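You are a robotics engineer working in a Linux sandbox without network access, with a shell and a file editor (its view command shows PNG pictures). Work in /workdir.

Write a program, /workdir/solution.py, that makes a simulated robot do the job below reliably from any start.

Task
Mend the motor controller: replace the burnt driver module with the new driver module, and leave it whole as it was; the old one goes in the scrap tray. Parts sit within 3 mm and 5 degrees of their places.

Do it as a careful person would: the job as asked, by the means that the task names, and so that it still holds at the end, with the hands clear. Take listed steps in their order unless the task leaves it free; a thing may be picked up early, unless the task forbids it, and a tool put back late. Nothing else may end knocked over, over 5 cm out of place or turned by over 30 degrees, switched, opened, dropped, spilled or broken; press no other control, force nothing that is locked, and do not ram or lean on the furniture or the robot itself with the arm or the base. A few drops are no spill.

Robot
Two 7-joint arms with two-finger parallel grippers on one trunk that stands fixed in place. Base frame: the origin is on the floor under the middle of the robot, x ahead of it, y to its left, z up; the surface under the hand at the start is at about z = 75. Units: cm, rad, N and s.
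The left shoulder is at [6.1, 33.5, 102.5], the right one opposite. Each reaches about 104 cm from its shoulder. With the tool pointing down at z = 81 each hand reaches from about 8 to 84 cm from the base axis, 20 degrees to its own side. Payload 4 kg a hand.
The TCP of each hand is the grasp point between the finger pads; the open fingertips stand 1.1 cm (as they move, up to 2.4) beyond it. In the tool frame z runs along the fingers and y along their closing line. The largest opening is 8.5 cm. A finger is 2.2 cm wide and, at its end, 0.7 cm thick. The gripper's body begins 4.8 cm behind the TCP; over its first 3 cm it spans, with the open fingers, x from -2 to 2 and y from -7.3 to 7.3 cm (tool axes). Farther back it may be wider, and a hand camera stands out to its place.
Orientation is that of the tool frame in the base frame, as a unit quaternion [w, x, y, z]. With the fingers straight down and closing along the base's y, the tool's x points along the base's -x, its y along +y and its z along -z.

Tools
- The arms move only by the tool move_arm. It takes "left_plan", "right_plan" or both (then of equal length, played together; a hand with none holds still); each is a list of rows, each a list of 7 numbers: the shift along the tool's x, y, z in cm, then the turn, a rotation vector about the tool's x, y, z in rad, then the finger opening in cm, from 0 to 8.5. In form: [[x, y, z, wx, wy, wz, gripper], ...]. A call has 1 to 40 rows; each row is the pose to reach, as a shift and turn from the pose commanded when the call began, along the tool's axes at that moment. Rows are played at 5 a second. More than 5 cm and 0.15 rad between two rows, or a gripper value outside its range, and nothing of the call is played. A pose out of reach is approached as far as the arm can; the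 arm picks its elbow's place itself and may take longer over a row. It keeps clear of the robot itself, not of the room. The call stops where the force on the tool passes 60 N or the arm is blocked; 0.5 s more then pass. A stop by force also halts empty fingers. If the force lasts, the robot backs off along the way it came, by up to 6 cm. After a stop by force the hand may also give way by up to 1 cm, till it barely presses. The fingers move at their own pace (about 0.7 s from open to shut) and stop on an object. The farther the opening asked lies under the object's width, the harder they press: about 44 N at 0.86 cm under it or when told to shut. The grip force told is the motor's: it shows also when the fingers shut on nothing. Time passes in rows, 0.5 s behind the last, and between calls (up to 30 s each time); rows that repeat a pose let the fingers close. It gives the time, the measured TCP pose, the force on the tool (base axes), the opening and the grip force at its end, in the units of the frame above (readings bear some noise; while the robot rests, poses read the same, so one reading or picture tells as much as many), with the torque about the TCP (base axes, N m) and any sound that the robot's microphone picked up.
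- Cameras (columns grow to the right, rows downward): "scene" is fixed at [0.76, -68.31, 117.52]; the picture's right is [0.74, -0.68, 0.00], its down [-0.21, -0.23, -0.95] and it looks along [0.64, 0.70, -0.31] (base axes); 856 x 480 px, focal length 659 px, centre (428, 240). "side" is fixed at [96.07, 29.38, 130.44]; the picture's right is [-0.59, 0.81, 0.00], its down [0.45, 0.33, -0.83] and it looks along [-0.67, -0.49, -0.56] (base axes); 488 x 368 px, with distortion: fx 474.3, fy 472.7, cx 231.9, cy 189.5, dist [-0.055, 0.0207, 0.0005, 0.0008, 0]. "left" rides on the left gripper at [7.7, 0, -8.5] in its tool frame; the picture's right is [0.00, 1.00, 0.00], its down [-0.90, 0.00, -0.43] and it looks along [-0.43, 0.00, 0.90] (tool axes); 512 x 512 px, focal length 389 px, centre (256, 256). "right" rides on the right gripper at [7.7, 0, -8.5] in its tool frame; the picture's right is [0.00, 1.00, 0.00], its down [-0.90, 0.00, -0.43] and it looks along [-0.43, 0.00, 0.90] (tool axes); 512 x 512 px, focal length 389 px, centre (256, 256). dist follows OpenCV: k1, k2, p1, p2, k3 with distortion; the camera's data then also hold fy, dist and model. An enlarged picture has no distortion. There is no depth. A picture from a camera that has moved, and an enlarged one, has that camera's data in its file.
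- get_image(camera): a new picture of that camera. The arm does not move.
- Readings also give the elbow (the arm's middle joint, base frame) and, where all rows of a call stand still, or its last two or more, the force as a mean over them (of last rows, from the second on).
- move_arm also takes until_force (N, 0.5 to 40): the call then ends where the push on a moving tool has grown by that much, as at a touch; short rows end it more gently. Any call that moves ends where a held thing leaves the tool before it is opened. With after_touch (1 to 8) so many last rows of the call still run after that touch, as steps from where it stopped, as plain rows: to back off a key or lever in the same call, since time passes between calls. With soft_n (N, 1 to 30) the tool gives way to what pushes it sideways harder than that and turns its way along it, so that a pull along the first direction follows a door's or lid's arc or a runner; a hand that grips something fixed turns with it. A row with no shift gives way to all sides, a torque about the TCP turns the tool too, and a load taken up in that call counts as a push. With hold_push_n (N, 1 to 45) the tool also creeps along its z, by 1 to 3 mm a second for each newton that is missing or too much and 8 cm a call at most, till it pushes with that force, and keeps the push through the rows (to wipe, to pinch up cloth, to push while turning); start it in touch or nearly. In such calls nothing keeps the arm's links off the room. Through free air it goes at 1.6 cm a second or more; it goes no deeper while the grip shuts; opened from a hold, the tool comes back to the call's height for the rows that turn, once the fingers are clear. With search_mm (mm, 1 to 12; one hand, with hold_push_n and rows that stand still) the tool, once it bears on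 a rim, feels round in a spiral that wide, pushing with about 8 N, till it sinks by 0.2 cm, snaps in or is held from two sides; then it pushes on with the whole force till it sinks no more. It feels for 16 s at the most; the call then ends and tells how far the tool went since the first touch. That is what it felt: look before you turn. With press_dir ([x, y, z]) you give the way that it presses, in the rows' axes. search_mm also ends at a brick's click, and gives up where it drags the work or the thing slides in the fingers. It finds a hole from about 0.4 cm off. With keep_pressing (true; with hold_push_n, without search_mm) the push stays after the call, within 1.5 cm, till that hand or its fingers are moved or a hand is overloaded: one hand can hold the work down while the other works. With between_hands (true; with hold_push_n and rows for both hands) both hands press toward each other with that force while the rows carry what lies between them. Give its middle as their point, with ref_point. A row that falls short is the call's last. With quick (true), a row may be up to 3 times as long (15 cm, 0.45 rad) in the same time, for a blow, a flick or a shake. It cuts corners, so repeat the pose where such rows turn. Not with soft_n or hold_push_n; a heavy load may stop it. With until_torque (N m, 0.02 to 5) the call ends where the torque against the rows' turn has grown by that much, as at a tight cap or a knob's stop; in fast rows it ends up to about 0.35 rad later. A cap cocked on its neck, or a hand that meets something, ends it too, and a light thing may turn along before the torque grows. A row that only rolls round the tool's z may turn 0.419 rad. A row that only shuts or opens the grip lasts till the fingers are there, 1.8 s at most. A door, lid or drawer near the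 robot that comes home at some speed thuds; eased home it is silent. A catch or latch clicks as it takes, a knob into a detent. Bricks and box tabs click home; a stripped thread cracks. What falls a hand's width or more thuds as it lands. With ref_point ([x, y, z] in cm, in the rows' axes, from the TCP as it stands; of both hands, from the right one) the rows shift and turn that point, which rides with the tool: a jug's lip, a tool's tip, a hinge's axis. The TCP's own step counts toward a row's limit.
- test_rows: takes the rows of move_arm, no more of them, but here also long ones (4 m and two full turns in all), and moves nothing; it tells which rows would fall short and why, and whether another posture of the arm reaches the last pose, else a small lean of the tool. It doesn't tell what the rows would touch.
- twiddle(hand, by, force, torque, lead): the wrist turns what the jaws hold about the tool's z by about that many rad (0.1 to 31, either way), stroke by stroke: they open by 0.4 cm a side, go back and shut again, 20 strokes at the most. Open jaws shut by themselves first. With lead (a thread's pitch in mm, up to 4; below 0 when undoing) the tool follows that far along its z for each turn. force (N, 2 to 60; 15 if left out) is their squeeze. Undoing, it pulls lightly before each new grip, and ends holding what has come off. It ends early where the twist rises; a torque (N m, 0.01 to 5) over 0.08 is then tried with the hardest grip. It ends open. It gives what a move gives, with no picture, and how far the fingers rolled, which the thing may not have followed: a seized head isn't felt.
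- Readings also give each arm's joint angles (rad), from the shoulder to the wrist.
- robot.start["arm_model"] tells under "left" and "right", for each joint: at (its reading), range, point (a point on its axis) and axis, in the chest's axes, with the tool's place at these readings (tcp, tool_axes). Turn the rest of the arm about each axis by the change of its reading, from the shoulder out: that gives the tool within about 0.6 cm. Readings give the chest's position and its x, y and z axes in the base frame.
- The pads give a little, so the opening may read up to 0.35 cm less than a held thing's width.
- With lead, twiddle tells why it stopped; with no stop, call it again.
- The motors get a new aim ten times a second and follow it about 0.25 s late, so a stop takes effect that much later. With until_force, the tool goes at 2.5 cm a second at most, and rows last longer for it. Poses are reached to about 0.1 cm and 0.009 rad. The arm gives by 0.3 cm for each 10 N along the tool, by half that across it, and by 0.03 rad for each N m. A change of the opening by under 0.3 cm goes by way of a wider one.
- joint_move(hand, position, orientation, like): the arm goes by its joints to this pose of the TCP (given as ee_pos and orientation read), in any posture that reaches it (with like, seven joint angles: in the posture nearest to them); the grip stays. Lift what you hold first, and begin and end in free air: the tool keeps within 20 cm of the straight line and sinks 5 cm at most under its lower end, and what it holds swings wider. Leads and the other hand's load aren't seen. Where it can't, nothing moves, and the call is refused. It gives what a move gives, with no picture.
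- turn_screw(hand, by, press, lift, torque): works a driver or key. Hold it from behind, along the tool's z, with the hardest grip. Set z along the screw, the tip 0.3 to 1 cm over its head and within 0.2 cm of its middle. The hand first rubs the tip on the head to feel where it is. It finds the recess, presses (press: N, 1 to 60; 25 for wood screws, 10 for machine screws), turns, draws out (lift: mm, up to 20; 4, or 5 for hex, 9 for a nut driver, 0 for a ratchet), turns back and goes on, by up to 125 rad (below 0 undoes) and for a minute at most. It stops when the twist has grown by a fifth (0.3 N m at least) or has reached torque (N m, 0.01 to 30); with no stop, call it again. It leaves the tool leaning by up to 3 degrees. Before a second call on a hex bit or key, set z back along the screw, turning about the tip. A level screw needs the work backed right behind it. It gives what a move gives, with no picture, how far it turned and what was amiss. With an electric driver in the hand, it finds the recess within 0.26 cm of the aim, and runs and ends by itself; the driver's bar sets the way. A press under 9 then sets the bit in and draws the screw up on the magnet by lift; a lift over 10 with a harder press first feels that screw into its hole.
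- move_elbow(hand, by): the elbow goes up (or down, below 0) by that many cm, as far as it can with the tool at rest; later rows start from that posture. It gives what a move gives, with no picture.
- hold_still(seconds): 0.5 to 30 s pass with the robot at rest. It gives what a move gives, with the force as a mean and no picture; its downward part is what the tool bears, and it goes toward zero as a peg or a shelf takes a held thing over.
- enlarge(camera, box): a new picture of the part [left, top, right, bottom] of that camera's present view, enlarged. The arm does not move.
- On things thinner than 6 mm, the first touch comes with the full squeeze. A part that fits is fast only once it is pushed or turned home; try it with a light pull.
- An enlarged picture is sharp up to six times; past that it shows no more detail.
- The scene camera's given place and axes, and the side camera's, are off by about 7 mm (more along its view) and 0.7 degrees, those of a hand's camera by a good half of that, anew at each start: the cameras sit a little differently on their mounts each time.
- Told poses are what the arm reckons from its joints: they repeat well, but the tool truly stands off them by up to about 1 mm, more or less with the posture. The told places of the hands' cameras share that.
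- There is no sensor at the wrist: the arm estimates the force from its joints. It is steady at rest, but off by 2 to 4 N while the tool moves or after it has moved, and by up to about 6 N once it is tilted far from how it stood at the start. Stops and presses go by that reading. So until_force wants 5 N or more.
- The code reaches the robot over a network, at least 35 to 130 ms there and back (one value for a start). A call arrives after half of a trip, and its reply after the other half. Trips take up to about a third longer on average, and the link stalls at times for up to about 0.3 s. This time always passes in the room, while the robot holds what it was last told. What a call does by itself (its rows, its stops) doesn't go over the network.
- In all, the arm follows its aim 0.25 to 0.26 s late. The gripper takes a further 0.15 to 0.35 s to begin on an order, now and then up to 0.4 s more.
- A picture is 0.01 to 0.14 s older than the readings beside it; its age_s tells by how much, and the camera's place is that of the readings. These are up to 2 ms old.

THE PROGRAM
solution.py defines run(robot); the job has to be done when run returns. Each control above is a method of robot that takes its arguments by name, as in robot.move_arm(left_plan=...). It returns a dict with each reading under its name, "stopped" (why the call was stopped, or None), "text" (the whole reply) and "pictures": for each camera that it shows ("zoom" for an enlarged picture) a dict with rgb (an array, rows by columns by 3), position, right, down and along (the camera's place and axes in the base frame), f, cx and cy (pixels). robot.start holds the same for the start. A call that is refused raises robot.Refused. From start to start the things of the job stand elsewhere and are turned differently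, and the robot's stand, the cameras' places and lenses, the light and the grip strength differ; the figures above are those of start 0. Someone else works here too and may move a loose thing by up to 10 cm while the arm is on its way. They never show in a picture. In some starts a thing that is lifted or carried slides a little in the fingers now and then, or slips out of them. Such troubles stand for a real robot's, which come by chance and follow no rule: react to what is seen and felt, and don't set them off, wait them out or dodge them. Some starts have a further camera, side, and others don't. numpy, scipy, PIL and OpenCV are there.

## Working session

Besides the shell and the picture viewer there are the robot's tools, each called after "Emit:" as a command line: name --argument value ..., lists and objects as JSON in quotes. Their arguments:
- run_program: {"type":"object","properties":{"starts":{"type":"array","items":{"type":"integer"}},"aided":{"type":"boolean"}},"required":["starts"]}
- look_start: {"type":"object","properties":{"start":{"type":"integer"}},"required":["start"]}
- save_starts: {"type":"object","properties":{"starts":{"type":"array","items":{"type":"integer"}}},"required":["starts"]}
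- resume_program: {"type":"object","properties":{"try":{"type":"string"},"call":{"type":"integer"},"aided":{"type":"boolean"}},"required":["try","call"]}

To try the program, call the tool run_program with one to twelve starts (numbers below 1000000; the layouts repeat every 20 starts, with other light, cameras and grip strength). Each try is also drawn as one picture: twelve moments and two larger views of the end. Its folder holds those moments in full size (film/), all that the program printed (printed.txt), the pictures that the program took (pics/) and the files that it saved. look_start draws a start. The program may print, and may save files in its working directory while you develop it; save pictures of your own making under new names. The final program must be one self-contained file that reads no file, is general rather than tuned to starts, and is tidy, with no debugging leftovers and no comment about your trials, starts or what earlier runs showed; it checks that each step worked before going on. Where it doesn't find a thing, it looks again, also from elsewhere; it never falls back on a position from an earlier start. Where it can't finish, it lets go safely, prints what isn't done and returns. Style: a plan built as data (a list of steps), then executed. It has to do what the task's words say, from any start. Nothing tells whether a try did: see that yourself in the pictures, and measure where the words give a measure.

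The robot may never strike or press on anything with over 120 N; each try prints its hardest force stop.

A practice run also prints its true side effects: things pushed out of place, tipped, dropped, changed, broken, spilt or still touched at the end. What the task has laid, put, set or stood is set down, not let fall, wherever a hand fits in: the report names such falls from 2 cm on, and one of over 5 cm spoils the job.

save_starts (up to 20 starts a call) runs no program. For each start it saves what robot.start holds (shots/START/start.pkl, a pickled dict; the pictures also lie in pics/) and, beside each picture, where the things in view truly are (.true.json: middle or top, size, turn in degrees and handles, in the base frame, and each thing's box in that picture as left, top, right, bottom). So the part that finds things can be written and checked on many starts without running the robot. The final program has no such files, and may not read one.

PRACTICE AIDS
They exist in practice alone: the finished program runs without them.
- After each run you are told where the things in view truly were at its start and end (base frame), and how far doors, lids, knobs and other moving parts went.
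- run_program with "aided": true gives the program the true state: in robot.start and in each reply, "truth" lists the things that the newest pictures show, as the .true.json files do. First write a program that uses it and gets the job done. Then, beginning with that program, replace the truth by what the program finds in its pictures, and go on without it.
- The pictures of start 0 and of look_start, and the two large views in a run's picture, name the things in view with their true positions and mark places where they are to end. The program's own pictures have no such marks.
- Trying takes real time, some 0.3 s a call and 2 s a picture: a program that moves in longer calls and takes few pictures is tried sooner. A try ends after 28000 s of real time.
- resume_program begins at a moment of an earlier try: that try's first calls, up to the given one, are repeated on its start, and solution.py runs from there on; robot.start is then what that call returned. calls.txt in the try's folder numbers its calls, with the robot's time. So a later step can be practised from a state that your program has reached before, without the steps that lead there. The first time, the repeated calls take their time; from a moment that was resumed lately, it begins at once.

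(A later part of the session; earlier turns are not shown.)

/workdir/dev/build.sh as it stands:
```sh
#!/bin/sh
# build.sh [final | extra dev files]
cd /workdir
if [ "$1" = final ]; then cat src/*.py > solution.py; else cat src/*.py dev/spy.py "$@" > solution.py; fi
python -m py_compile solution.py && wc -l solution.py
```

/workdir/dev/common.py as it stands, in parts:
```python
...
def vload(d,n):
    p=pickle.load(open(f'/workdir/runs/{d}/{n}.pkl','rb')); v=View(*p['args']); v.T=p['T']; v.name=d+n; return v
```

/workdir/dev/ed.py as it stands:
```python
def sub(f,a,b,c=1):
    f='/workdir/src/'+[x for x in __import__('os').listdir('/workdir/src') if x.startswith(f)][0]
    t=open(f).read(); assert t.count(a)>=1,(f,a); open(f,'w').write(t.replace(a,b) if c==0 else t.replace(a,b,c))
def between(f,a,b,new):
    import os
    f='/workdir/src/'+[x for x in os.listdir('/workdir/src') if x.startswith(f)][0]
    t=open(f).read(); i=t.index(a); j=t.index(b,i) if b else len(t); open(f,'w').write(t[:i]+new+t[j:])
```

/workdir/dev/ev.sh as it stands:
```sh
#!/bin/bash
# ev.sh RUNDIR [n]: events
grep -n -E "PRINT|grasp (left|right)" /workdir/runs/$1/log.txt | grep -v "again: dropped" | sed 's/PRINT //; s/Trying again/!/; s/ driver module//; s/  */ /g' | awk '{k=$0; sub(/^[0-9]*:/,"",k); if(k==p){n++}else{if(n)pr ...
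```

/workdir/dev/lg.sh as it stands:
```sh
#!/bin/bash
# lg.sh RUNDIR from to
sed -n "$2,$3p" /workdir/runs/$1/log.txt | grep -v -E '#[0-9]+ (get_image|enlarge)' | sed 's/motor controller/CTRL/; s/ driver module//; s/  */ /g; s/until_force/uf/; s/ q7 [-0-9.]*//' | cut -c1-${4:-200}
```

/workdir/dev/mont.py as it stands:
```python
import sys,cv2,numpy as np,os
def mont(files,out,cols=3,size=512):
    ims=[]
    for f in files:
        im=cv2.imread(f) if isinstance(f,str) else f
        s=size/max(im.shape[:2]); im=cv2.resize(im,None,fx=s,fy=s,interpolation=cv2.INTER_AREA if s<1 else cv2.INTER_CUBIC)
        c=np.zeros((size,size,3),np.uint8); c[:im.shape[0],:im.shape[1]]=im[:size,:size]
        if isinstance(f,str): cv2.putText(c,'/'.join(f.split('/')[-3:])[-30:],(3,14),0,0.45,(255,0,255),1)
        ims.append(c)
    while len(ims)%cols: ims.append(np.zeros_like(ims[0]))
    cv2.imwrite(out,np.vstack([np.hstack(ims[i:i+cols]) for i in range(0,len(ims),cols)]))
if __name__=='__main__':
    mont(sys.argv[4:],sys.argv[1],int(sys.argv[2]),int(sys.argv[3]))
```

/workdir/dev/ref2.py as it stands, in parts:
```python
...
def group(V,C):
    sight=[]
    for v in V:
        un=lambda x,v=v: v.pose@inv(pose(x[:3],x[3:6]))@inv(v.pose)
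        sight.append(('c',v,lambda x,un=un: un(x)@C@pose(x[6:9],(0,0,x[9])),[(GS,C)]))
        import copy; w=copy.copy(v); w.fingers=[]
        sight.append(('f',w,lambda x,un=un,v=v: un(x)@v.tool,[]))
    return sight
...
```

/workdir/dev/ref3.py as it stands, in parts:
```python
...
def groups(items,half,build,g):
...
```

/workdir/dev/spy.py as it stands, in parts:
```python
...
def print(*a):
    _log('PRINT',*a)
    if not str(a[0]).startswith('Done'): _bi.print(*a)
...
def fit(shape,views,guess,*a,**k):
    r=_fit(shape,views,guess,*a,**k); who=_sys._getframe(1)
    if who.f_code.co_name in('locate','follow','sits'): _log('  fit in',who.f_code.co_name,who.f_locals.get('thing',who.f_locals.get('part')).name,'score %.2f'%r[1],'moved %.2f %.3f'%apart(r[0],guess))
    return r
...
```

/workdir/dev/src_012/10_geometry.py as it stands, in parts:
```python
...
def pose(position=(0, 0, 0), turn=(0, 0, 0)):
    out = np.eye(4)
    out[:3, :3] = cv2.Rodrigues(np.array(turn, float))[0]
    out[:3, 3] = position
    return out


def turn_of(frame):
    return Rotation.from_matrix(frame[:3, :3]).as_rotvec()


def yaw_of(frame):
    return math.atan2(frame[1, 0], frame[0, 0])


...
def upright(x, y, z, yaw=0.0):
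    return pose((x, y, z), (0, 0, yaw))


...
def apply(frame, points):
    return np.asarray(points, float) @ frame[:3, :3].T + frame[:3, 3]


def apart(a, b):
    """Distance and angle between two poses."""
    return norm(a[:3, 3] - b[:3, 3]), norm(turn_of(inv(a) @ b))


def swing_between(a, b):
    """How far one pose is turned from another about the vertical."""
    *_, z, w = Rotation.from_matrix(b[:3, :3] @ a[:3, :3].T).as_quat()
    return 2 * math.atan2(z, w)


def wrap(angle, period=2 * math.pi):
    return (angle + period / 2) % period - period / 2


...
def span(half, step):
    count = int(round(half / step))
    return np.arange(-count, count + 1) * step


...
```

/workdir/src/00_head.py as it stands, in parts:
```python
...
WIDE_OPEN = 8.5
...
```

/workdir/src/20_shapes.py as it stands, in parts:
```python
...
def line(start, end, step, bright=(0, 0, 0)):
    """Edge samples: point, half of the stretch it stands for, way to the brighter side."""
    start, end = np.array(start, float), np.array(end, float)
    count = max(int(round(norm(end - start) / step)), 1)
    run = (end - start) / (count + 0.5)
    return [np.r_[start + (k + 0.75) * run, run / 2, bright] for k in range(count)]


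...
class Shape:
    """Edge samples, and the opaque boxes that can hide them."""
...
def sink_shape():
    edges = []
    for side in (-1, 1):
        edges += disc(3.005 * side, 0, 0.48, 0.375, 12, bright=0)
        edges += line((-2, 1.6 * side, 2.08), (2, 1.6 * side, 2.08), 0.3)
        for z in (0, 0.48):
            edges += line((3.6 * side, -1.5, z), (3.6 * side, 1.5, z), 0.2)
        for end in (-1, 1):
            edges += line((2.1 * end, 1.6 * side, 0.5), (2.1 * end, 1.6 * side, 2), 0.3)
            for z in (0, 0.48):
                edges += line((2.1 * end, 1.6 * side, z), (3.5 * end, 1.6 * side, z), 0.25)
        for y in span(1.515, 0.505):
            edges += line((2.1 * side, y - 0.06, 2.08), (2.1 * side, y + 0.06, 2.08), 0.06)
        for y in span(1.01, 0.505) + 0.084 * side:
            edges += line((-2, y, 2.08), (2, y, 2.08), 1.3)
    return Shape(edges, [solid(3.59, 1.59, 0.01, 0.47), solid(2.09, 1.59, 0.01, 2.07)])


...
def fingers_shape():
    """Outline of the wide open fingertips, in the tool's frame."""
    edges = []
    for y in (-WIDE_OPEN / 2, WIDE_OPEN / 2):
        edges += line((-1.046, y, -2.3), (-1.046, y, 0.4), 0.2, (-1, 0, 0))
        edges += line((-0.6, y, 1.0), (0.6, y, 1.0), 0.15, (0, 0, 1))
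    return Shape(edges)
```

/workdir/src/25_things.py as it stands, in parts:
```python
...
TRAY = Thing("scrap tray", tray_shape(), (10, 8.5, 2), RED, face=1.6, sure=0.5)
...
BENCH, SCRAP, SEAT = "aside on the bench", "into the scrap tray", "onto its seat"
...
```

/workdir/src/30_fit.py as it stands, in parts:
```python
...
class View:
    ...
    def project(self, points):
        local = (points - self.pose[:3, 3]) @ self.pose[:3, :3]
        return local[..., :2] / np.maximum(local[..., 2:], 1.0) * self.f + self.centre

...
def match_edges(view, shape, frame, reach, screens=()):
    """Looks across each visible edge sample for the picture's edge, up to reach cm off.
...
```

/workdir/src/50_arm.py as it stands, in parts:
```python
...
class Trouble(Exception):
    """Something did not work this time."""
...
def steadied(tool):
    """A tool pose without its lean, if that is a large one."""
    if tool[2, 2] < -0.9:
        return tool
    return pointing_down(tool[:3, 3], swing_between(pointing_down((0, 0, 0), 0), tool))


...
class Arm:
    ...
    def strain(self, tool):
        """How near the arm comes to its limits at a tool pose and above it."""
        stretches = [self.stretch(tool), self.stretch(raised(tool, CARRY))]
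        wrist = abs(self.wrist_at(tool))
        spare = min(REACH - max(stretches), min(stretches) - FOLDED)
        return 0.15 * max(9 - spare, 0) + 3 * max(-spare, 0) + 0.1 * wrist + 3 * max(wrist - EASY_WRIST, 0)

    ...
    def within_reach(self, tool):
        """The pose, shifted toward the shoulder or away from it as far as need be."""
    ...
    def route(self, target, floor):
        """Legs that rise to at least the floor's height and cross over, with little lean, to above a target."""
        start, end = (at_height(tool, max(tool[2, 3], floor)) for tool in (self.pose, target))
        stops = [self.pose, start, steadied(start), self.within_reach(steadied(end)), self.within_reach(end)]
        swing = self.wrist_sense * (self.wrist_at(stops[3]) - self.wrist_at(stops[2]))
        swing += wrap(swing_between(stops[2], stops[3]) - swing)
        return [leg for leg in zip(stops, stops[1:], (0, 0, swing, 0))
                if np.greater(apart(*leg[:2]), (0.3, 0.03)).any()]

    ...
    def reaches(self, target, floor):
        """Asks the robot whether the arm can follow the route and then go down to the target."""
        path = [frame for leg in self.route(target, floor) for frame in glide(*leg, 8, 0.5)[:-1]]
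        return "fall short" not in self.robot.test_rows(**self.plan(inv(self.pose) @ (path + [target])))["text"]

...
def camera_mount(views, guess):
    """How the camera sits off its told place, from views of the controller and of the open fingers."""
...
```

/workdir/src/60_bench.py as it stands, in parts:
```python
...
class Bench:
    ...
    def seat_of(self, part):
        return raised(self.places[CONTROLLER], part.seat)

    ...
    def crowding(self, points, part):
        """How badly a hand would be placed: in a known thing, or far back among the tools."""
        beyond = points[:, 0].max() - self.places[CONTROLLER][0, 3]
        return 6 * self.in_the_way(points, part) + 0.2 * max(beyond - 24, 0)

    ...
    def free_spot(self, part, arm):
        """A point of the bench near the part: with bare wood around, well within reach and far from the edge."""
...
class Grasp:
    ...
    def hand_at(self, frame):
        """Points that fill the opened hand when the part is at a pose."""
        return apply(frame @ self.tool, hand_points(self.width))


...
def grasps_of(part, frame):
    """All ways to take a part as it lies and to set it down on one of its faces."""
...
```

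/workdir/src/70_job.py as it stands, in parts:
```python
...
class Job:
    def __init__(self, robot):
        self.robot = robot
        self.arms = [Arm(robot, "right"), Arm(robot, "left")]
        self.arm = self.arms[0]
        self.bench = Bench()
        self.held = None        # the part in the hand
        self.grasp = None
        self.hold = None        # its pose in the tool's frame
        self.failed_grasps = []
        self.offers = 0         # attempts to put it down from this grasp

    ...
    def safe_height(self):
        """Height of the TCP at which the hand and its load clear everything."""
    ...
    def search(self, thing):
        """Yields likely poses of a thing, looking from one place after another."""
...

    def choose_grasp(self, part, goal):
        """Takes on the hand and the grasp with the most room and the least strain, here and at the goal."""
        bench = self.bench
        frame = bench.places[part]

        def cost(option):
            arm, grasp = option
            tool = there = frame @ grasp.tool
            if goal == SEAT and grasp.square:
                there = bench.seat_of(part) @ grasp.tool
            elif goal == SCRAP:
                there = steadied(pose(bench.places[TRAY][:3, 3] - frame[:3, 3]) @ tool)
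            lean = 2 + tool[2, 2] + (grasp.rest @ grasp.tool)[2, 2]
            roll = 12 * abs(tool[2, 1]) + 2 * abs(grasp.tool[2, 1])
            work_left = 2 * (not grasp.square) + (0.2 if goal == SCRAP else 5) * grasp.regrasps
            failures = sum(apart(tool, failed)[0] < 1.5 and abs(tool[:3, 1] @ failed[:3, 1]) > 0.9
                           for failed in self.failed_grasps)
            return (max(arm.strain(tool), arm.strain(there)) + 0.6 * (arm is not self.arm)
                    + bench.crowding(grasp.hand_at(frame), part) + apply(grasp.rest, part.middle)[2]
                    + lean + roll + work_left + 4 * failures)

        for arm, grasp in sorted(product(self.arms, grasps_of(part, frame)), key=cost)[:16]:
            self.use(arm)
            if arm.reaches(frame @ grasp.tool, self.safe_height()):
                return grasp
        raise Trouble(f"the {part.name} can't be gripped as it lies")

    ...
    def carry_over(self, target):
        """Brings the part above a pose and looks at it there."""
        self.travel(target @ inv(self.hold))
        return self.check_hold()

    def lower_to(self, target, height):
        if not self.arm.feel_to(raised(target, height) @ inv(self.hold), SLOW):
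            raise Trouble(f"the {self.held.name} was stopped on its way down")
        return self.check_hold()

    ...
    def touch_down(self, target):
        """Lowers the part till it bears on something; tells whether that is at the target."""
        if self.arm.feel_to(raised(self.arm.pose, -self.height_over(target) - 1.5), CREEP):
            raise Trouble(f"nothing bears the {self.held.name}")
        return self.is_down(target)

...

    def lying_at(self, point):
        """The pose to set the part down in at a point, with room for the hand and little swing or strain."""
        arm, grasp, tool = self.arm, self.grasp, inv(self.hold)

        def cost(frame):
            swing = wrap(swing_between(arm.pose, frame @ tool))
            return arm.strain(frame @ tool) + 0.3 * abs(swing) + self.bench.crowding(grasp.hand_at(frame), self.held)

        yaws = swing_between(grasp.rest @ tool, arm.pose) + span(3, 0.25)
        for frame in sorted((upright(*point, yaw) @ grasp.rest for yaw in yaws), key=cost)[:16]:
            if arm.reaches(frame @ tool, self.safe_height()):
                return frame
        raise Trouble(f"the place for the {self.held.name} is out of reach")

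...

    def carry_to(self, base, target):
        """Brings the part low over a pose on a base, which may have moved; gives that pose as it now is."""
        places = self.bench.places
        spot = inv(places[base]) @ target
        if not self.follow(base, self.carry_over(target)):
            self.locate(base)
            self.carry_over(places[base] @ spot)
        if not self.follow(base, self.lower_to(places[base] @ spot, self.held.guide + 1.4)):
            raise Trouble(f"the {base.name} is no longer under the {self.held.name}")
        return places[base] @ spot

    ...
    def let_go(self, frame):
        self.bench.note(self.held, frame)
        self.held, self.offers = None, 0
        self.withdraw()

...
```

View /tmp/v.png

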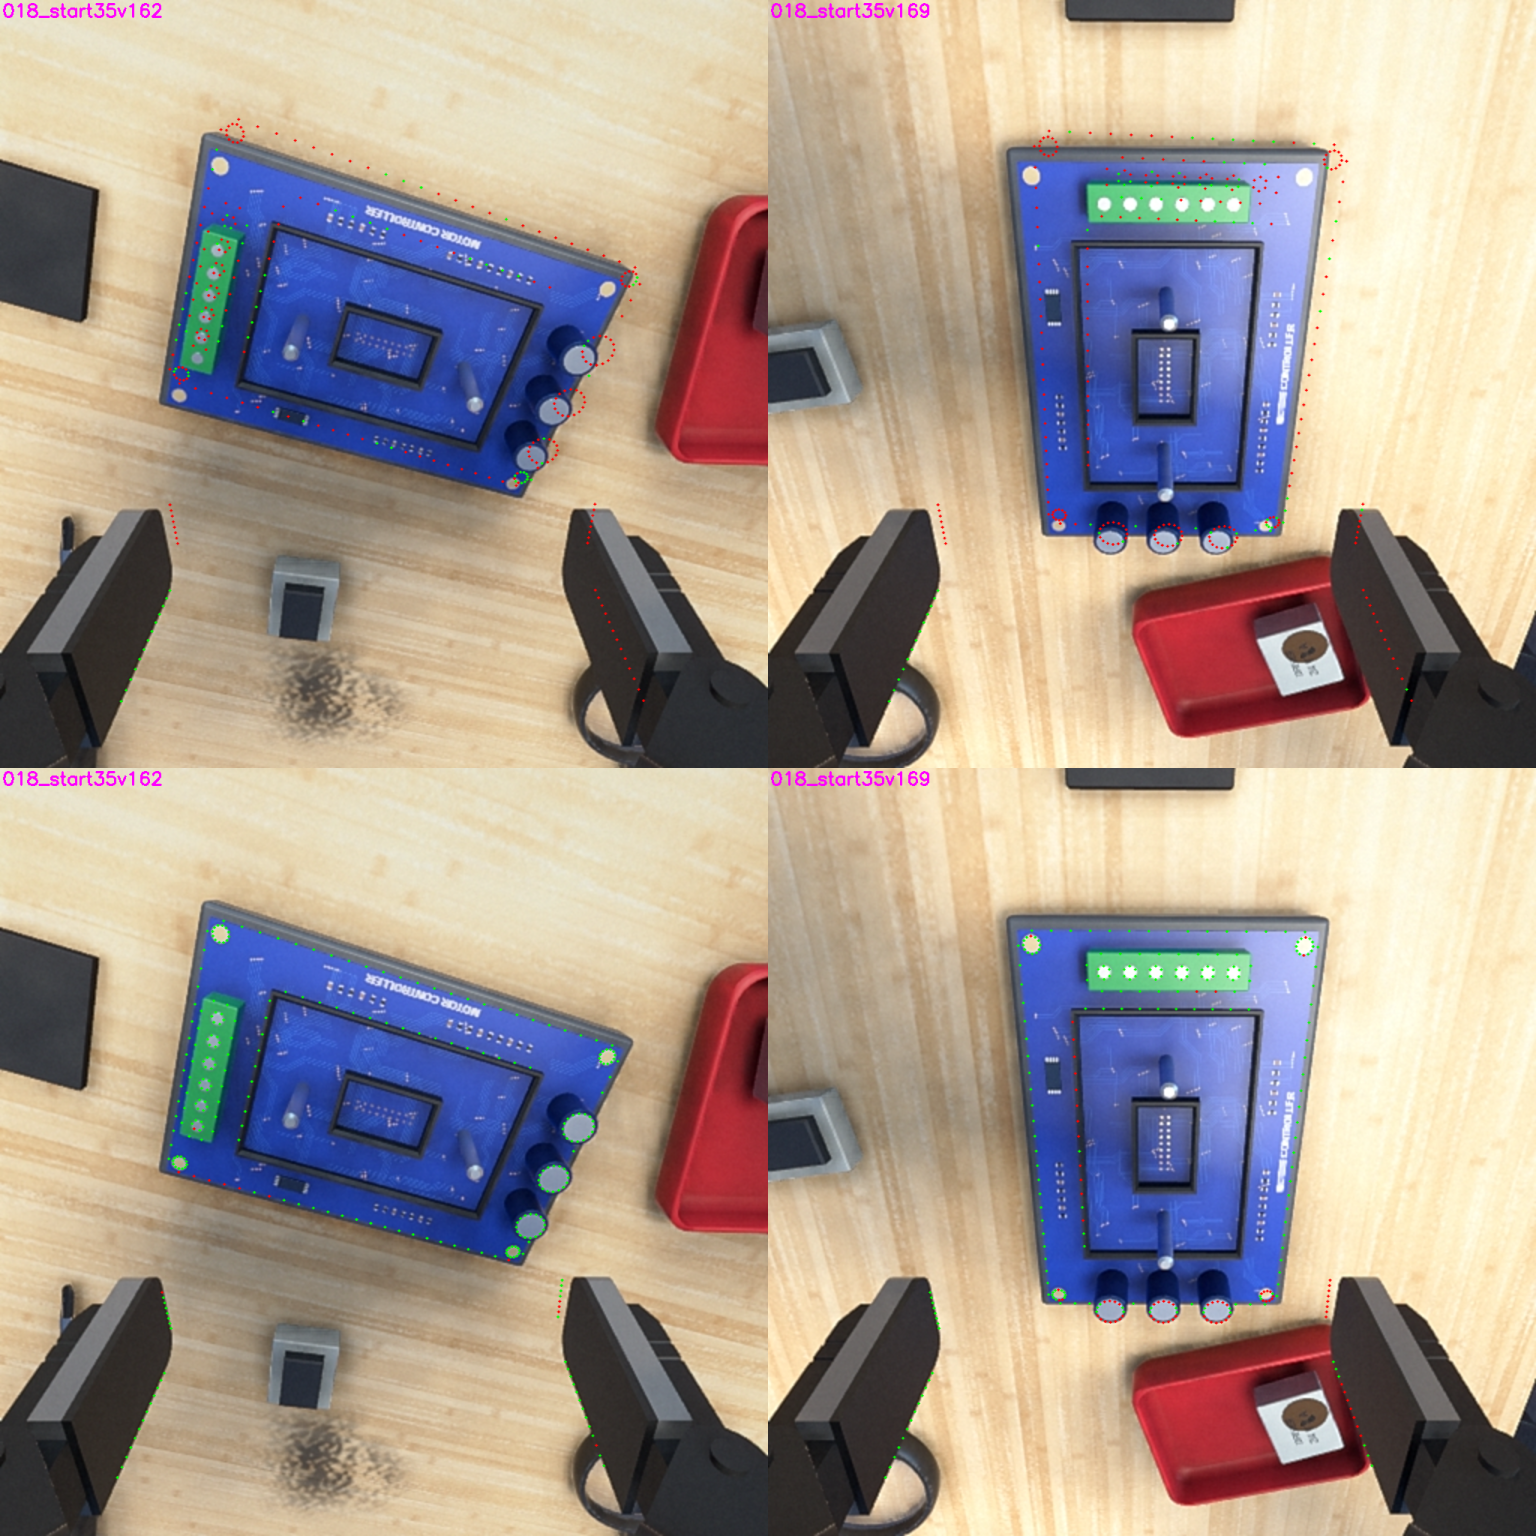

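```bash
cd /workdir && cat > dev/cal.py <<'E'
exec(open('/workdir/dev/common.py').read())
import re
def cals():
    seen=set()
    for f in sorted(glob.glob('/workdir/runs/0[1-9]*_*/log.txt')):
        d=f.split('/')[-2]
        if d<'012': continue
        L=open(f).read().split('\n')
        for i,l in enumerate(L):
            if l.startswith('  mount'):
                vs=[re.search(r"v\d+",x).group() for x in L[i-4:i]]
                g=re.search(r"score \S+ \[(\S+) (\S+) (\S+) y(\S+)",L[i-4]); g=[float(x) for x in g.groups()]
                key=(d.split('_')[1],round(g[0]*3),round(g[1]*3))
                if key in seen: continue
                seen.add(key)
                yield d,vs,upright(*g[:3],np.radians(g[3]))
E
cat > /tmp/cal2.py <<'E'
exec(open('/workdir/dev/cal.py').read())
from multiprocessing import Pool
cv2.setNumThreads(1)
def top(x=1.0,z=0.7):
    e=[]
    for s in(-1,1): e+=line((x,s*(4.25+0.15),z),(x,s*(4.25+0.6),z),0.1,(1,0,1))
    return Shape(e)
def one(a):
    d,vs,g=a
    views=[vload(d,n) for n in vs]
    m,f=camera_mount(views,g)
    out=[]
    for v in views:
        b=copy(v); b.fingers=(); b.pose=v.pose@m
        P,N,F,W=match_edges(b,top(),v.tool,0.3)
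        U=b.project(apply(v.tool,P)); out.append((F-U)[:,1])
    out=np.median(out,0)
    t=views[0].T['motor controller']
    return d,out,wrap(np.degrees(yaw_of(f))-t['yaw'],180)
with Pool(8) as p:
    for d,o,y in p.map(one,list(cals())): print(d,o.round(1),'diff %.2f'%(o[4:].mean()-o[:4].mean()),'yaw err %.2f'%y)
v=vload('018_start35','v162')
im=cv2.resize(np.uint8(v.rgb[320:400,50:150,::-1]),None,fx=8,fy=8,interpolation=cv2.INTER_CUBIC)
cv2.imwrite('/tmp/v.png',im)
E
nproc; python /tmp/cal2.py
```

```text
2
012_start0 [-3.5 -3.6 -3.6 -3.6 -2.8 -3.  -3.  -3. ] diff 0.57 yaw err -0.15
012_start1 [-3.  -3.1 -3.1 -3.1 -2.4 -2.8 -2.7 -2.7] diff 0.40 yaw err -0.15
012_start1 [-1.9 -2.  -2.  -2.  -3.2 -3.4 -3.4 -3.4] diff -1.44 yaw err 0.33
012_start10 [-1.9 -2.  -2.1 -2.  -2.7 -2.9 -3.  -2.9] diff -0.87 yaw err 0.23
012_start13 [-2.7 -2.9 -2.9 -2.9 -3.1 -3.3 -3.3 -3.3] diff -0.40 yaw err -0.22
012_start13 [-2.7 -2.9 -2.9 -2.9 -3.1 -3.3 -3.3 -3.2] diff -0.38 yaw err -0.17
012_start14 [-3.3 -3.4 -3.4 -3.4 -2.9 -3.1 -3.1 -3.1] diff 0.27 yaw err -0.36
012_start15 [-2.9 -3.  -3.  -3.  -3.1 -3.2 -3.2 -3.2] diff -0.17 yaw err 0.05
012_start16 [-2.7 -2.9 -2.8 -2.8 -2.4 -2.6 -2.6 -2.7] diff 0.21 yaw err -0.05
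012_start7 [-2.6 -2.8 -2.8 -2.7 -3.2 -3.4 -3.4 -3.4] diff -0.64 yaw err 0.08
013_start11 [-3.5 -3.8 -3.8 -3.8 -3.2 -3.3 -3.3 -3.3] diff 0.42 yaw err -0.19
013_start12 [-2.7 -2.9 -2.9 -2.9 -1.7 -1.8 -1.9 -1.9] diff 1.04 yaw err -0.41
013_start17 [-2.5 -2.7 -2.7 -2.6 -3.4 -3.5 -3.5 -3.5] diff -0.85 yaw err 0.18
013_start18 [-3.8 -3.9 -3.9 -3.9 -3.1 -3.2 -3.2 -3.2] diff 0.66 yaw err -0.10
013_start18 [-2.6 -2.9 -2.9 -2.9 -2.4 -2.7 -2.6 -2.6] diff 0.25 yaw err -0.15
013_start19 [-3.3 -3.5 -3.5 -3.5 -3.  -3.2 -3.2 -3.2] diff 0.26 yaw err 0.04
013_start19 [-2.4 -2.5 -2.5 -2.5 -3.  -3.2 -3.2 -3.3] diff -0.70 yaw err 0.10
013_start5 [-3.1 -3.2 -3.2 -3.1 -2.5 -2.7 -2.8 -2.9] diff 0.40 yaw err -0.17
017_start5 [-2.1 -2.7 -2.8 -2.9 -2.8 -3.  -3.  -3.3] diff -0.40 yaw err 0.06
018_start22 [-3.1 -3.3 -3.2 -3.3 -2.4 -2.6 -2.7 -2.6] diff 0.66 yaw err -0.21
018_start22 [-2.8 -3.  -3.  -3.  -1.7 -1.9 -1.9 -1.9] diff 1.07 yaw err -0.43
018_start23 [-1.5  1.3 -2.3 -2.6 -2.8 -3.  -2.9 -2.9] diff -1.66 yaw err -0.13
018_start23 [-2.1 -1.7 -2.  -2.1 -2.7 -2.8 -2.8 -2.9] diff -0.83 yaw err -0.07
018_start35 [-3.1 -3.2 -3.2 -3.2 -2.6 -2.7 -2.7 -2.7] diff 0.49 yaw err -0.35
018_start35 [-2.4 -2.9 -3.1 -3.3  5.7  5.8  5.9  5.9] diff 8.76 yaw err -2.37
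```

View /tmp/v.png

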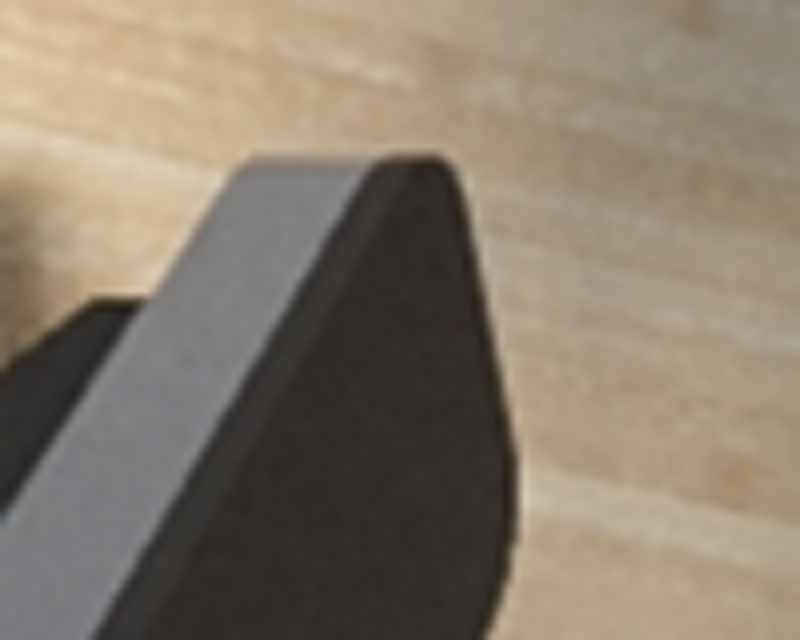

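```bash
cd /workdir && cat > /tmp/e.py <<'E'
exec(open('dev/ed.py').read())
sub('20','''    for y in (-WIDE_OPEN / 2, WIDE_OPEN / 2):
        edges += line((-1.046, y, -2.3), (-1.046, y, 0.4), 0.2, (-1, 0, 0))
        edges += line((-0.6, y, 1.0), (0.6, y, 1.0), 0.15, (0, 0, 1))
''','''    for side in (-1, 1):
        y = side * WIDE_OPEN / 2
        edges += line((-1.046, y, -2.3), (-1.046, y, 0.4), 0.2, (-1, 0, 0))
        edges += line((-0.6, y, 1.0), (0.6, y, 1.0), 0.15, (0, 0, 1))
        edges += line((1.046, y + 0.1 * side, 0.78), (1.046, y + 0.6 * side, 0.78), 0.05, (1, 0, 1))
''')
E
python /tmp/e.py
cat > /tmp/cal3.py <<'E'
exec(open('/workdir/dev/cal.py').read())
from multiprocessing import Pool
cv2.setNumThreads(1)
def one(a):
    d,vs,g=a
    views=[vload(d,n) for n in vs]
    m,f=camera_mount(views,g)
    t=views[0].T['motor controller']
    sc=[]
    for v in views:
        b=copy(v); b.fingers=(); b.pose=v.pose@m
        sc.append(fit(fingers_shape(),[b],v.tool,(1e-4,0,0,0,0,0),(0.1,))[1])
    return d,m[:3,3],turn_of(m)*57.3,f[:3,3]-(*t['centre'][:2],75),wrap(np.degrees(yaw_of(f))-t['yaw'],180),np.mean(sc)
np.set_printoptions(precision=2)
with Pool(2) as p:
    for d,a,b,e,y,s in p.map(one,list(cals())): print(d,a,b,e,'yaw err %.2f'%y,'fingers %.2f'%s)
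E
OMP_NUM_THREADS=1 python /tmp/cal3.py
```

```text
012_start0 [0.06 0.14 0.66] [ 0.27 -0.03  0.01] [-0.03  0.   -0.03] yaw err -0.04 fingers 0.99
012_start1 [-0.55  0.25 -0.24] [-0.3   0.19  0.  ] [0.03 0.08 0.06] yaw err -0.09 fingers 0.99
012_start1 [-0.2   0.06  0.52] [-0.32 -0.45  0.  ] [ 0.05 -0.   -0.04] yaw err 0.05 fingers 0.98
012_start10 [-0.04  0.18  0.07] [-0.64 -0.09 -0.25] [-0.04 -0.01  0.01] yaw err 0.05 fingers 0.96
012_start13 [ 0.5   0.22 -0.38] [0.39 0.51 0.42] [ 0.01 -0.14  0.05] yaw err -0.34 fingers 0.95
012_start13 [-0.43  0.05 -0.35] [ 0.14 -0.01  0.47] [ 0.05 -0.09  0.05] yaw err -0.23 fingers 0.97
012_start14 [-0.06 -0.    0.18] [ 0.49 -0.57  0.36] [ 0.03 -0.1   0.  ] yaw err -0.28 fingers 0.93
012_start15 [-0.1  -0.01 -0.7 ] [ 0.27 -0.33 -0.15] [-0.04 -0.02  0.01] yaw err 0.03 fingers 1.00
012_start16 [ 0.03  0.03 -0.31] [-0.15  0.09 -0.34] [-0.02 -0.06  0.  ] yaw err -0.04 fingers 0.95
012_start7 [-0.02 -0.18  0.  ] [-0.06 -0.19 -0.27] [-0.06 -0.05  0.03] yaw err -0.03 fingers 0.96
013_start11 [-0.09  0.11  0.65] [0.37 0.39 0.1 ] [-0.02  0.05  0.03] yaw err -0.14 fingers 0.95
013_start12 [-0.16  0.26 -0.93] [-0.46 -0.12 -0.33] [ 0.03  0.04 -0.01] yaw err -0.25 fingers 0.98
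013_start17 [-0.05 -0.33  0.35] [ 0.06  0.11 -0.24] [-0.03 -0.05 -0.1 ] yaw err 0.03 fingers 0.96
013_start18 [ 0.    0.24 -0.6 ] [ 0.66  0.16 -0.1 ] [ 0.03 -0.   -0.01] yaw err 0.03 fingers 0.99
013_start18 [-0.19 -0.07 -0.4 ] [ 0.15 -0.12  0.36] [-0.05 -0.05  0.01] yaw err -0.11 fingers 0.97
013_start19 [0.08 0.04 0.11] [ 0.38  0.32 -0.33] [-0.08  0.04 -0.03] yaw err 0.11 fingers 0.99
013_start19 [0.22 0.19 0.55] [-0.2   0.32  0.25] [-0.01 -0.03  0.02] yaw err 0.03 fingers 0.98
013_start5 [-0.3   0.21 -0.41] [-0.14 -0.23 -0.38] [ 0.01 -0.07  0.04] yaw err -0.10 fingers 1.00
017_start5 [ 0.05 -0.04  0.21] [ 0.6  -0.01  0.33] [-0.03 -0.16 -0.  ] yaw err 0.01 fingers 0.96
018_start22 [-0.36  0.57 -0.04] [-0.12 -0.11 -0.21] [ 0.04 -0.08 -0.  ] yaw err -0.09 fingers 0.99
018_start22 [-0.15  0.32 -0.79] [-0.11  0.01  0.09] [-0.05  0.   -0.09] yaw err -0.20 fingers 1.00
018_start23 [ 0.15  0.22 -0.12] [-0.38 -0.55  0.11] [-0.03 -0.    0.02] yaw err -0.18 fingers 0.97
018_start23 [ 0.02  0.17 -0.38] [0.28 0.13 0.09] [ 0.02 -0.08 -0.02] yaw err -0.14 fingers 0.94
018_start35 [ 0.33 -0.07 -1.29] [-0.37 -0.16  0.21] [ 0.   -0.01 -0.  ] yaw err -0.21 fingers 1.00
018_start35 [ 0.23 -0.47 -0.58] [ 0.3   0.46 -0.07] [ 0.03  0.06 -0.02] yaw err 0.06 fingers 0.92
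```

```bash
cd /workdir && cat > /tmp/e.py <<'E'
exec(open('dev/ed.py').read())
sub('50','''        stops = [self.pose, start, steadied(start), self.within_reach(steadied(end)), self.within_reach(end)]
''','''        stops = [self.pose, start] + [self.within_reach(tool) for tool in (steadied(start), steadied(end), end)]
''')
between('70','    def lying_at(','    def carry_to(','''    def lying_at(self, point, next_grasps=()):
        """The pose to set the part down in at a point: easy for the hand now and for one of the next grasps."""
        arm, grasp, tool = self.arm, self.grasp, inv(self.hold)

        def cost(frame):
            swing = wrap(swing_between(arm.pose, frame @ tool))
            onward = min((self.effort(arm, other, self.held, frame) for other in next_grasps), default=0)
            return self.effort(arm, grasp, self.held, frame) + 0.3 * abs(swing) + onward

        yaws = swing_between(grasp.rest @ tool, arm.pose) + span(3, 0.25)
        for frame in sorted((upright(*point, yaw) @ grasp.rest for yaw in yaws), key=cost)[:16]:
            if arm.reaches(frame @ tool, self.safe_height()):
                return frame
        raise Trouble(f"the place for the {self.held.name} is out of reach")

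    def put_on_bench(self):
        part, grasp = self.held, self.grasp
        spot = self.bench.free_spot(part, self.arm)
        self.bench.bad_spots.append(spot)
        righting = [other for other in grasps_of(part, grasp.rest) if other.regrasps < grasp.regrasps]
        target = self.lying_at(spot, righting)
        self.carry_over(target)
        self.lower_to(target, 1.5)
        if not self.touch_down(target):
            raise Trouble(f"something lies under the {part.name}")
        self.bench.bad_spots.pop()
        self.let_go(target)

''')
between('70','    def choose_grasp(','        for arm, grasp in sorted(','''    def effort(self, arm, grasp, part, frame):
        """How awkward a grasp is with the part at a pose."""
        tool = frame @ grasp.tool
        lean, roll = 1 + tool[2, 2], abs(tool[2, 1])
        return arm.strain(tool) + self.bench.crowding(grasp.hand_at(frame), part) + lean + 12 * roll

    def choose_grasp(self, part, goal):
        """Takes on the hand and the grasp with the least effort, here and at the goal."""
        bench = self.bench
        frame = bench.places[part]

        def cost(option):
            arm, grasp = option
            tool = there = frame @ grasp.tool
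            if goal == SEAT and grasp.square:
                there = bench.seat_of(part) @ grasp.tool
            elif goal == SCRAP:
                there = steadied(pose(bench.places[TRAY][:3, 3] - frame[:3, 3]) @ tool)
            added_strain = max(arm.strain(there) - arm.strain(tool), 0)
            setting_down = 1 + (grasp.rest @ grasp.tool)[2, 2] + apply(grasp.rest, part.middle)[2]
            work_left = 2 * (not grasp.square) + (0.2 if goal == SCRAP else 5) * grasp.regrasps
            failures = sum(apart(tool, tried)[0] < 1.5 and abs(tool[:3, 1] @ tried[:3, 1]) > 0.9
                           for tried in self.tried_grasps)
            return (self.effort(arm, grasp, part, frame) + added_strain + setting_down + work_left
                    + 2 * abs(grasp.tool[2, 1]) + 0.6 * (arm is not self.arm) + 4 * failures)

''')
sub('70','failed_grasps','tried_grasps',0)
sub('70','        self.tried_grasps = []\n','        self.tried_grasps = []  # tool poses, since a grasp last held\n')
E
python /tmp/e.py; cat /tmp/seed.py; dev/build.sh /tmp/seed.py dev/drop.py
```

```text
SEED=1
WHICH=(GUARD,SINK,NEW,BURNT)
1545 solution.py
```

Emit:
run_program --starts '[23,35]' --aided true

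```text
start 23: the program ran to its end; ended at 3553 s after 1444 calls; force stops 0; side effects: none; picture: runs/019_start23/film.png
truly, at the start (base frame, cm): heat sink middle [56.5, 8.5, 79.7], turned -90.0 degrees; new driver module middle [43.9, 2.3, 75.9], turned -1.0 degrees; clear guard middle [56.5, 8.5, 79.1], turned -90.0 degrees; burnt driver module middle [56.5, 8.5, 77.8], turned -90.0 degrees; scrap top [54.6, 22.9, 75.4], turned -80.0 degrees; module pad middle [57.0, -5.0, 75.3], turned -90.0 degrees; motor controller middle [56.5, 8.5, 77.5], turned -90.0 degrees; scrap tray middle [54.6, 22.9, 76.0], turned -80.0 degrees; magnifying glass middle [77.0, 30.0, 75.9], turned -160.0 degrees; debug plug middle [71.0, 57.0, 76.2], turned -90.0 degrees; black needle probe middle [70.9, 63.6, 78.3], turned -90.0 degrees; cross screwdriver middle [79.0, -1.5, 76.5], turned -175.0 degrees; controller board middle [77.0, -20.0, 75.8], turned -83.0 degrees; knurled nut middle [77.0, 57.0, 75.7], turned -90.0 degrees; solder wire dispenser middle [68.5, -32.8, 75.8], turned 2.0 degrees
truly, at the end (base frame, cm): heat sink middle [53.0, 33.7, 76.0], turned -38.0 degrees; new driver module middle [43.9, 2.3, 75.9], turned -1.0 degrees; clear guard middle [45.1, 11.6, 77.2], turned -94.0 degrees; burnt driver module middle [53.7, 17.0, 76.5], turned 25.0 degrees; scrap top [54.6, 22.9, 75.4], turned -80.0 degrees; scrap tray middle [54.6, 22.9, 76.0], turned -80.0 degrees; solder wire dispenser middle [68.5, -32.8, 75.8], turned 2.0 degrees
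Giving up: it failed time after time.

start 35: the program ran to its end; ended at 1589 s after 473 calls; force stops 0; side effects: mc hood on the floor; picture: runs/019_start35/film.png
truly, at the start (base frame, cm): heat sink middle [61.5, -6.5, 79.7], turned -90.0 degrees; new driver module middle [70.6, -9.5, 75.9], turned -164.0 degrees; clear guard middle [61.5, -6.5, 79.1], turned -90.0 degrees; burnt driver module middle [61.5, -6.5, 77.8], turned -90.0 degrees; scrap top [57.0, 8.2, 75.4], turned -75.0 degrees; module pad middle [62.0, -20.0, 75.3], turned -90.0 degrees; scrap tray middle [57.0, 8.2, 76.0], turned -75.0 degrees; motor controller middle [61.5, -6.5, 77.5], turned -90.0 degrees; solder wire dispenser middle [73.5, -47.8, 75.8], turned 2.0 degrees; controller board middle [82.0, -35.0, 75.8], turned -83.0 degrees
truly, at the end (base frame, cm): heat sink middle [61.0, -6.6, 79.7], turned -88.0 degrees; new driver module middle [70.6, -9.5, 75.9], turned -164.0 degrees; clear guard middle [5.9, -75.7, 2.8], turned 160.0 degrees; burnt driver module middle [61.1, -6.5, 77.8], turned -88.0 degrees; scrap top [57.0, 8.2, 75.4], turned -75.0 degrees; module pad middle [62.0, -20.0, 75.3], turned -90.0 degrees
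truly, parts that move: fume extractor switch turns from -12 (shut) to 12 (open) degrees: -12 at the start, -12 to -12 on the way, -12 at the end; extractor rotor turns from 0 (shut) to 360 (open) degrees: 0 at the start, 0 to 0 on the way, 0 at the end
Giving up: it failed time after time.
```

```bash
cd /workdir && dev/ev.sh 019_start23 200 | tail -40; echo ------; dev/lg.sh 019_start35 28 70 200
```

```text
55: grasp left 5.6 True regrasps 0.0 leans 0 0
79:DROP clear guard share 0.11 [56.0, 5.2, 80.9] 7 hand [52.55 1.12 85.38]
117: grasp left 5.6 True regrasps 0.0 leans 0 0
122:!: the clear guard is no longer between the fingers.
133: grasp left 5.6 False regrasps 0.0 leans 45 45
173:Done: the clear guard aside on the bench.
181: grasp left 3.2 True regrasps 0.0 leans 0 0
202:DROP heat sink share 0.57 [65.2, 12.5, 76.6] 90 hand [62.97 11.88 84.65]
234: grasp left 7.2 False regrasps 1.0 leans 15 15
277: grasp left 4.2 False regrasps 0.0 leans -30 60
323:Done: the heat sink aside on the bench.
331: grasp left 3.0 True regrasps 0.0 leans 0 0
352:DROP burnt share 0.59 [53.7, 17.0, 76.5] 90 hand [54.44 22.57 84.65]
489:!: the burnt is nowhere to be seen.
   (+12 more)
2168:Giving up: it failed time after time.
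2169:Not done: the burnt into the scrap tray.
2170:Not done: the new onto its seat.
2171:Not done: the heat sink onto its seat.
2172:Not done: the clear guard onto its seat.
------
 fit_flat CTRL ['v018'] score 0.93 [61.52 -6.53 75.00 y-90.2 t0.1] moved 0.02 0.001 err [ 0.02 -0.03 0. ] y-0.2 (t0)
 fit in locate clear guard score 0.67 moved 0.03 0.002
CHOOSE_GRASP clear guard aside on the bench
 #19 test_rows every row is in reach
 grasp right 5.6 True regrasps 0.0 leans 0 0
 #20 r 18 [ 0.11 -0.08 6.47 0.01 -0. 0. 7.2 ] {'uf': 7.0} -> [61.46, -6.54, 80.56] F [1.1, 0.7, -1.9] gap 7.25 t 33.8 
 fit_flat CTRL ['v021'] score 0.94 [61.52 -6.55 75.00 y-90.3 t0.1] moved 0.02 0.001 err [ 0.02 -0.06 0. ] y-0.3 (t0)
 #22 r 3 [0. 0. 0. 0. 0. 0. 4.6] -> [61.5, -6.54, 80.61] F [2.2, 0.1, -1.3] gap 5.59 t 36.0 
 #23 r 6 [-0. -0. -1. 0. 0. -0. 4.6] {'uf': 30} -> [61.46, -6.48, 81.58] F [1.7, 1.9, -1.9] gap 5.59 t 37.7 
 >> heard: pop
 * clear guard [61.5, -6.5, 80.1] -90.0 0
PUT_ON_BENCH
 #24 test_rows every row is in reach
 #25 r 3 [-0.01 -0.02 -3.81 -0. 0. 0. 4.6 ] -> [61.52, -6.53, 85.34] F [2.5, -0.3, -1.9] gap 5.59 t 39.2 
 * clear guard [61.5, -6.5, 83.8] -90.0 0
 #26 r 12 [-19.71 -9.09 0.11 0.23 -0.15 -0. 4.6 ] -> [52.35, -26.17, 85.37] F [1.2, 0.3, -3.1] gap 5.59 t 42.1 
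 * clear guard [52.0, -26.4, 83.9] -89.0 16
 #27 r 4 [-5.33 -2.34 1.45 0. 0. 0. 8.1 ] -> [49.82, -31.66, 85.35] F [1.9, 0.4, -3.9] gap 8.11 t 43.5 
 * clear guard [47.0, -30.3, 77.8] -101.0 90
 #28 r 3 [0. 0. 0. 0. 0. 0. 8.1] -> [49.83, -31.67, 85.35] F [1.9, -0.6, -2.6] gap 8.11 t 44.6 
 #29 r 3 [0. 0. 0. 0. 0. 0. 4.6] -> [49.83, -31.67, 85.35] F [1.6, -0.7, -1.8] gap 4.61 t 46.4 
PRINT DROP clear guard share 0.96 [47.0, -30.3, 77.8] 90 hand [ 49.83 -31.67 85.35]
PRINT Trying again: dropped.
RECOVER
 #30 r 3 [0. 0. 0. 0. 0. 0. 4.6] -> [49.83, -31.67, 85.35] F [1.5, -1.2, -1.5] gap 4.61 t 47.5 
 #31 r 3 [0. 0. 0. 0. 0. 0. 7.2] -> [49.83, -31.67, 85.35] F [2.0, -0.8, -1.3] gap 7.2 t 49.1 
 #32 r 2 [-0.26 -0.4 -1.59 -0. 0. 0. 7.2 ] -> [49.84, -31.69, 87.04] F [1.0, 2.0, -1.8] gap 7.2 t 50.1 
 #33 r 3 [0. 0. 0. 0. 0. 0. 8.5] -> [49.84, -31.68, 87.04] F [0.9, 2.5, -1.8] gap 8.52 t 51.6 
ADVANCE clear guard aside on the bench
 #34 r 4 [-0.53 -0.84 0.32 -0.24 0.16 -0. 8.5 ] -> [48.91, -32.22, 87.0] F [0.9, -0.4, -1.7] gap 8.52 t 53.0 
 fit_flat clear guard ['v035', 'v036'] score 0.39 [47.21 -30.54 75.05 y-90.1 t0.2] moved 2.43 0.022 err [ 0.2 -0.24 -0.5 ] y10.9 (t90)
 #37 r 11 [-0.02 0.02 0.02 0.01 -0. -1.23 8.5 ] -> [48.96, -32.24, 86.96] F [3.3, 1.3, -2.7] gap 8.52 t 56.1 
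 fit_tumbled clear guard ['v035', 'v036', 'v038', 'v039'] score 0.80 [49.24 -30.70 77.87 y78.7 t89.9] moved 3.26 2.988 err [0.03 0.04 0.07] y-0.3 (t90)
CHOOSE_GRASP clear guard aside on the bench
 #40 test_rows every row is in reach
 grasp right 4.5 False regrasps 1.0 leans -30 60
 #41 r 13 [ 2.64 2.5 -0.02 -0. -0. 1.43 6.1 ] -> [47.28, -29.0, 86.96] F [2.8, 2.1, -1.5] gap 6.12 t 86.3 
```

```bash
cd /workdir && dev/lg.sh 019_start35 70 100 200; echo; dev/lg.sh 019_start23 352 420 170 | grep -v '^ #'
```

```text
 #41 r 13 [ 2.64 2.5 -0.02 -0. -0. 1.43 6.1 ] -> [47.28, -29.0, 86.96] F [2.8, 2.1, -1.5] gap 6.12 t 86.3 
 #42 r 5 [ 0.02 0.01 -0.05 0. -0.52 -0. 6.1 ] -> [47.35, -29.01, 87.03] F [1.7, 1.4, -2.3] gap 6.12 t 87.9 
 #43 r 19 [ 3.45 -0.08 5.96 0. -0. -0. 6.1 ] {'uf': 7.934738649130965} -> [47.28, -28.94, 80.1] F [1.8, 2.1, -2.1] gap 6.12 t 92.3 
 fit in follow clear guard score 0.67 moved 0.09 0.021
 #45 r 2 [-0.01 0.08 -0.07 0.02 0.01 -0. 6.1 ] {'uf': 7.892511061696357} -> [47.33, -28.91, 80.23] F [1.6, 1.0, -1.6] gap 6.12 t 93.3 
 #46 r 2 [0.04 0.03 0.09 0. 0.01 0.01 6.1 ] {'uf': 7.892511061696357} -> [47.32, -28.93, 80.14] F [0.2, 1.6, -0.6] gap 6.12 t 94.3 
 #47 r 3 [0. 0. 0. 0. 0. 0. 3.5] -> [47.32, -28.93, 80.16] F [1.7, -0.2, -0.4] gap 4.44 t 96.0 
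 #48 r 6 [-0.49 -0.02 -0.87 -0. 0. 0. 3.5 ] {'uf': 30} -> [47.33, -28.92, 81.13] F [0.0, 0.1, -3.1] gap 4.44 t 97.8 
 * clear guard [47.1, -30.3, 78.8] -101.0 90
PUT_ON_BENCH
 #49 test_rows every row is in reach
 #50 r 6 [-4.22 -0.18 -7.5 0. -0. 0. 3.5 ] -> [47.34, -28.98, 89.73] F [2.7, 0.1, -1.3] gap 4.44 t 99.9 
 * clear guard [47.1, -30.3, 87.4] -101.0 90
 #51 r 5 [ 0.05 -0.02 -0.03 -0.02 0.51 0. 3.5 ] -> [47.34, -28.95, 89.72] F [2.5, 2.5, -2.3] gap 4.44 t 101.4 
 * clear guard [47.4, -29.0, 87.0] -101.0 91
 #52 r 10 [-0.06 17.61 -0.07 -0. 0. 0.23 3.5 ] -> [64.58, -32.57, 89.78] F [1.4, -0.7, -2.0] gap 4.44 t 104.0 
 * clear guard [64.6, -32.7, 87.0] -114.0 91
 #53 r 10 [-0.04 0. 0.04 0. 1.04 0. 3.5 ] -> [64.49, -32.62, 89.77] F [1.9, 1.3, -3.3] gap 4.44 t 106.5 
 * clear guard [65.6, -30.5, 88.2] -111.0 90
 fit_held clear guard v054 score 0.55 [67.72 -31.64 87.75 y-117.2 t90.0] moved 0.77 0.018 err [ 0.08 -0.18 -0.45] y-6.2 (t90)
 #55 r 18 [-5.87 -0.2 3.36 0. 0.01 -0. 3.5 ] {'uf': 10.60796457463122} -> [64.33, -32.51, 83.02] F [2.6, 0.8, -1.7] gap 4.49 t 111.0 
 * clear guard [65.4, -30.4, 81.4] -111.0 90
 fit_held clear guard v056 score 0.54 [67.62 -31.50 80.83 y-116.8 t90.0] moved 0.17 0.018 err [ 0.18 -0.14 -0.57] y-5.8 (t90)
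 #57 r 25 [-2.45 -0.01 1.4 0. -0. -0. 3.5 ] {'uf': 10.53382884795604} -> [64.32, -32.62, 81.01] F [2.4, 0.9, -1.1] gap 4.44 t 116.8 stopped in row 24 (right hand): the force on the tool changed by as 
 * clear guard [65.4, -30.5, 79.5] -72.0 90
 #58 r 3 [0. 0. 0. 0. 0. 0. 6.1] -> [64.4, -32.54, 80.98] F [1.1, -1.6, -3.0] gap 6.17 t 118.3 
 * clear guard [65.4, -30.5, 79.5] 153.0 90
 #59 r 6 [ 7.02 0.01 -3.9 -0. -0. -0. 6.1 ] -> [64.35, -32.5, 89.03] F [-0.3, -0.1, -2.9] gap 6.17 t 120.1 

PRINT DROP burnt share 0.59 [53.7, 17.0, 76.5] 90 hand [54.44 22.57 84.65]
PRINT Trying again: dropped.
RECOVER
ADVANCE burnt into the scrap tray
 fit_flat burnt ['v217', 'v218'] score 0.30 [52.76 20.45 74.98 y-68.0 t0.0] moved 2.46 0.217 err [-0.94 3.45 -0.62] y87.0 (t90)
 fit_tumbled burnt ['v217', 'v218', 'v220', 'v221'] score 0.45 [52.68 24.08 78.35 y11.5 t34.0] moved 4.44 1.674 err [-0.88 6.6 2.59] y-13.5 (t90)
 cand burnt v223 [('[43.47 13.85 74.98 y84.7 t0.0]', 0.83), ('[53.35 33.69 74.98 y141.7 t0.0]', 0.73), ('[54.38 15.75 74.98 y26.6 t0.0]', 0.72)]
 fit_flat burnt ['v225', 'v226'] score 0.48 [43.96 15.78 74.97 y86.1 t0.1] moved 1.99 0.024 err [-9.74 -1.21 -0.63] y61.1 (t90)
 fit_tumbled burnt ['v225', 'v226', 'v228', 'v229'] score 0.38 [43.38 13.66 79.93 y92.0 t88.0] moved 4.96 1.541 err [-11.22 -3.37 3.47] y67.0 (t90)
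 fit_flat burnt ['v231', 'v232'] score 0.51 [53.16 33.25 74.98 y142.0 t0.0] moved 0.48 0.004 err [-0.54 16.25 -0.62] y-63.0 (t90)
 fit_tumbled burnt ['v231', 'v232', 'v234', 'v235'] score 0.58 [52.18 33.46 77.26 y146.6 t23.0] moved 2.57 0.404 err [-1.45 16.11 1.58] y-58.4 (t90)
 cand burnt v237 [('[43.99 2.25 74.98 y-0.4 t0.0]', 1.27), ('[43.10 9.33 74.98 y85.2 t0.0]', 0.82), ('[53.35 33.72 74.98 y140.3 t0.0]', 0.8)]
 fit_flat burnt ['v239', 'v240'] score 0.97 [43.95 2.26 74.97 y-1.1 t0.1] moved 0.04 0.013 err [ -9.75 -14.74 -0.63] y-26.1 (t90)
 fit_tumbled burnt ['v239', 'v240', 'v242', 'v243'] score 0.00 [43.99 2.25 74.98 y-0.4 t0.0] moved 0.00 0.000 err [ -9.71 -14.75 -0.62] y-25.4 (t90)
 fit_flat burnt ['v245', 'v246'] score 0.46 [43.42 8.70 74.98 y85.2 t0.1] moved 0.72 0.001 err [-10.28 -8.3 -0.62] y60.2 (t90)
 fit_tumbled burnt ['v245', 'v246', 'v248', 'v249'] score 0.55 [40.33 8.92 77.45 y-168.8 t89.9] moved 3.74 2.094 err [-12.48 -8.15 0.96] y-13.8 (t90)
 cand burnt v251 [('[53.74 16.41 74.98 y11.0 t0.0]', 0.86), ('[53.19 33.65 74.98 y141.3 t0.0]', 0.83)]
 fit_flat burnt ['v253', 'v254'] score 0.40 [53.75 16.29 74.98 y9.7 t0.0] moved 0.12 0.023 err [ 0.05 -0.71 -0.62] y-15.3 (t90)
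 fit_tumbled burnt ['v253', 'v254', 'v256', 'v257'] score 0.82 [53.30 17.79 76.49 y24.5 t90.3] moved 2.09 1.590 err [-0.03 -0.03 -0.01] y-0.5 (t90)
 stands_out -0.01
```

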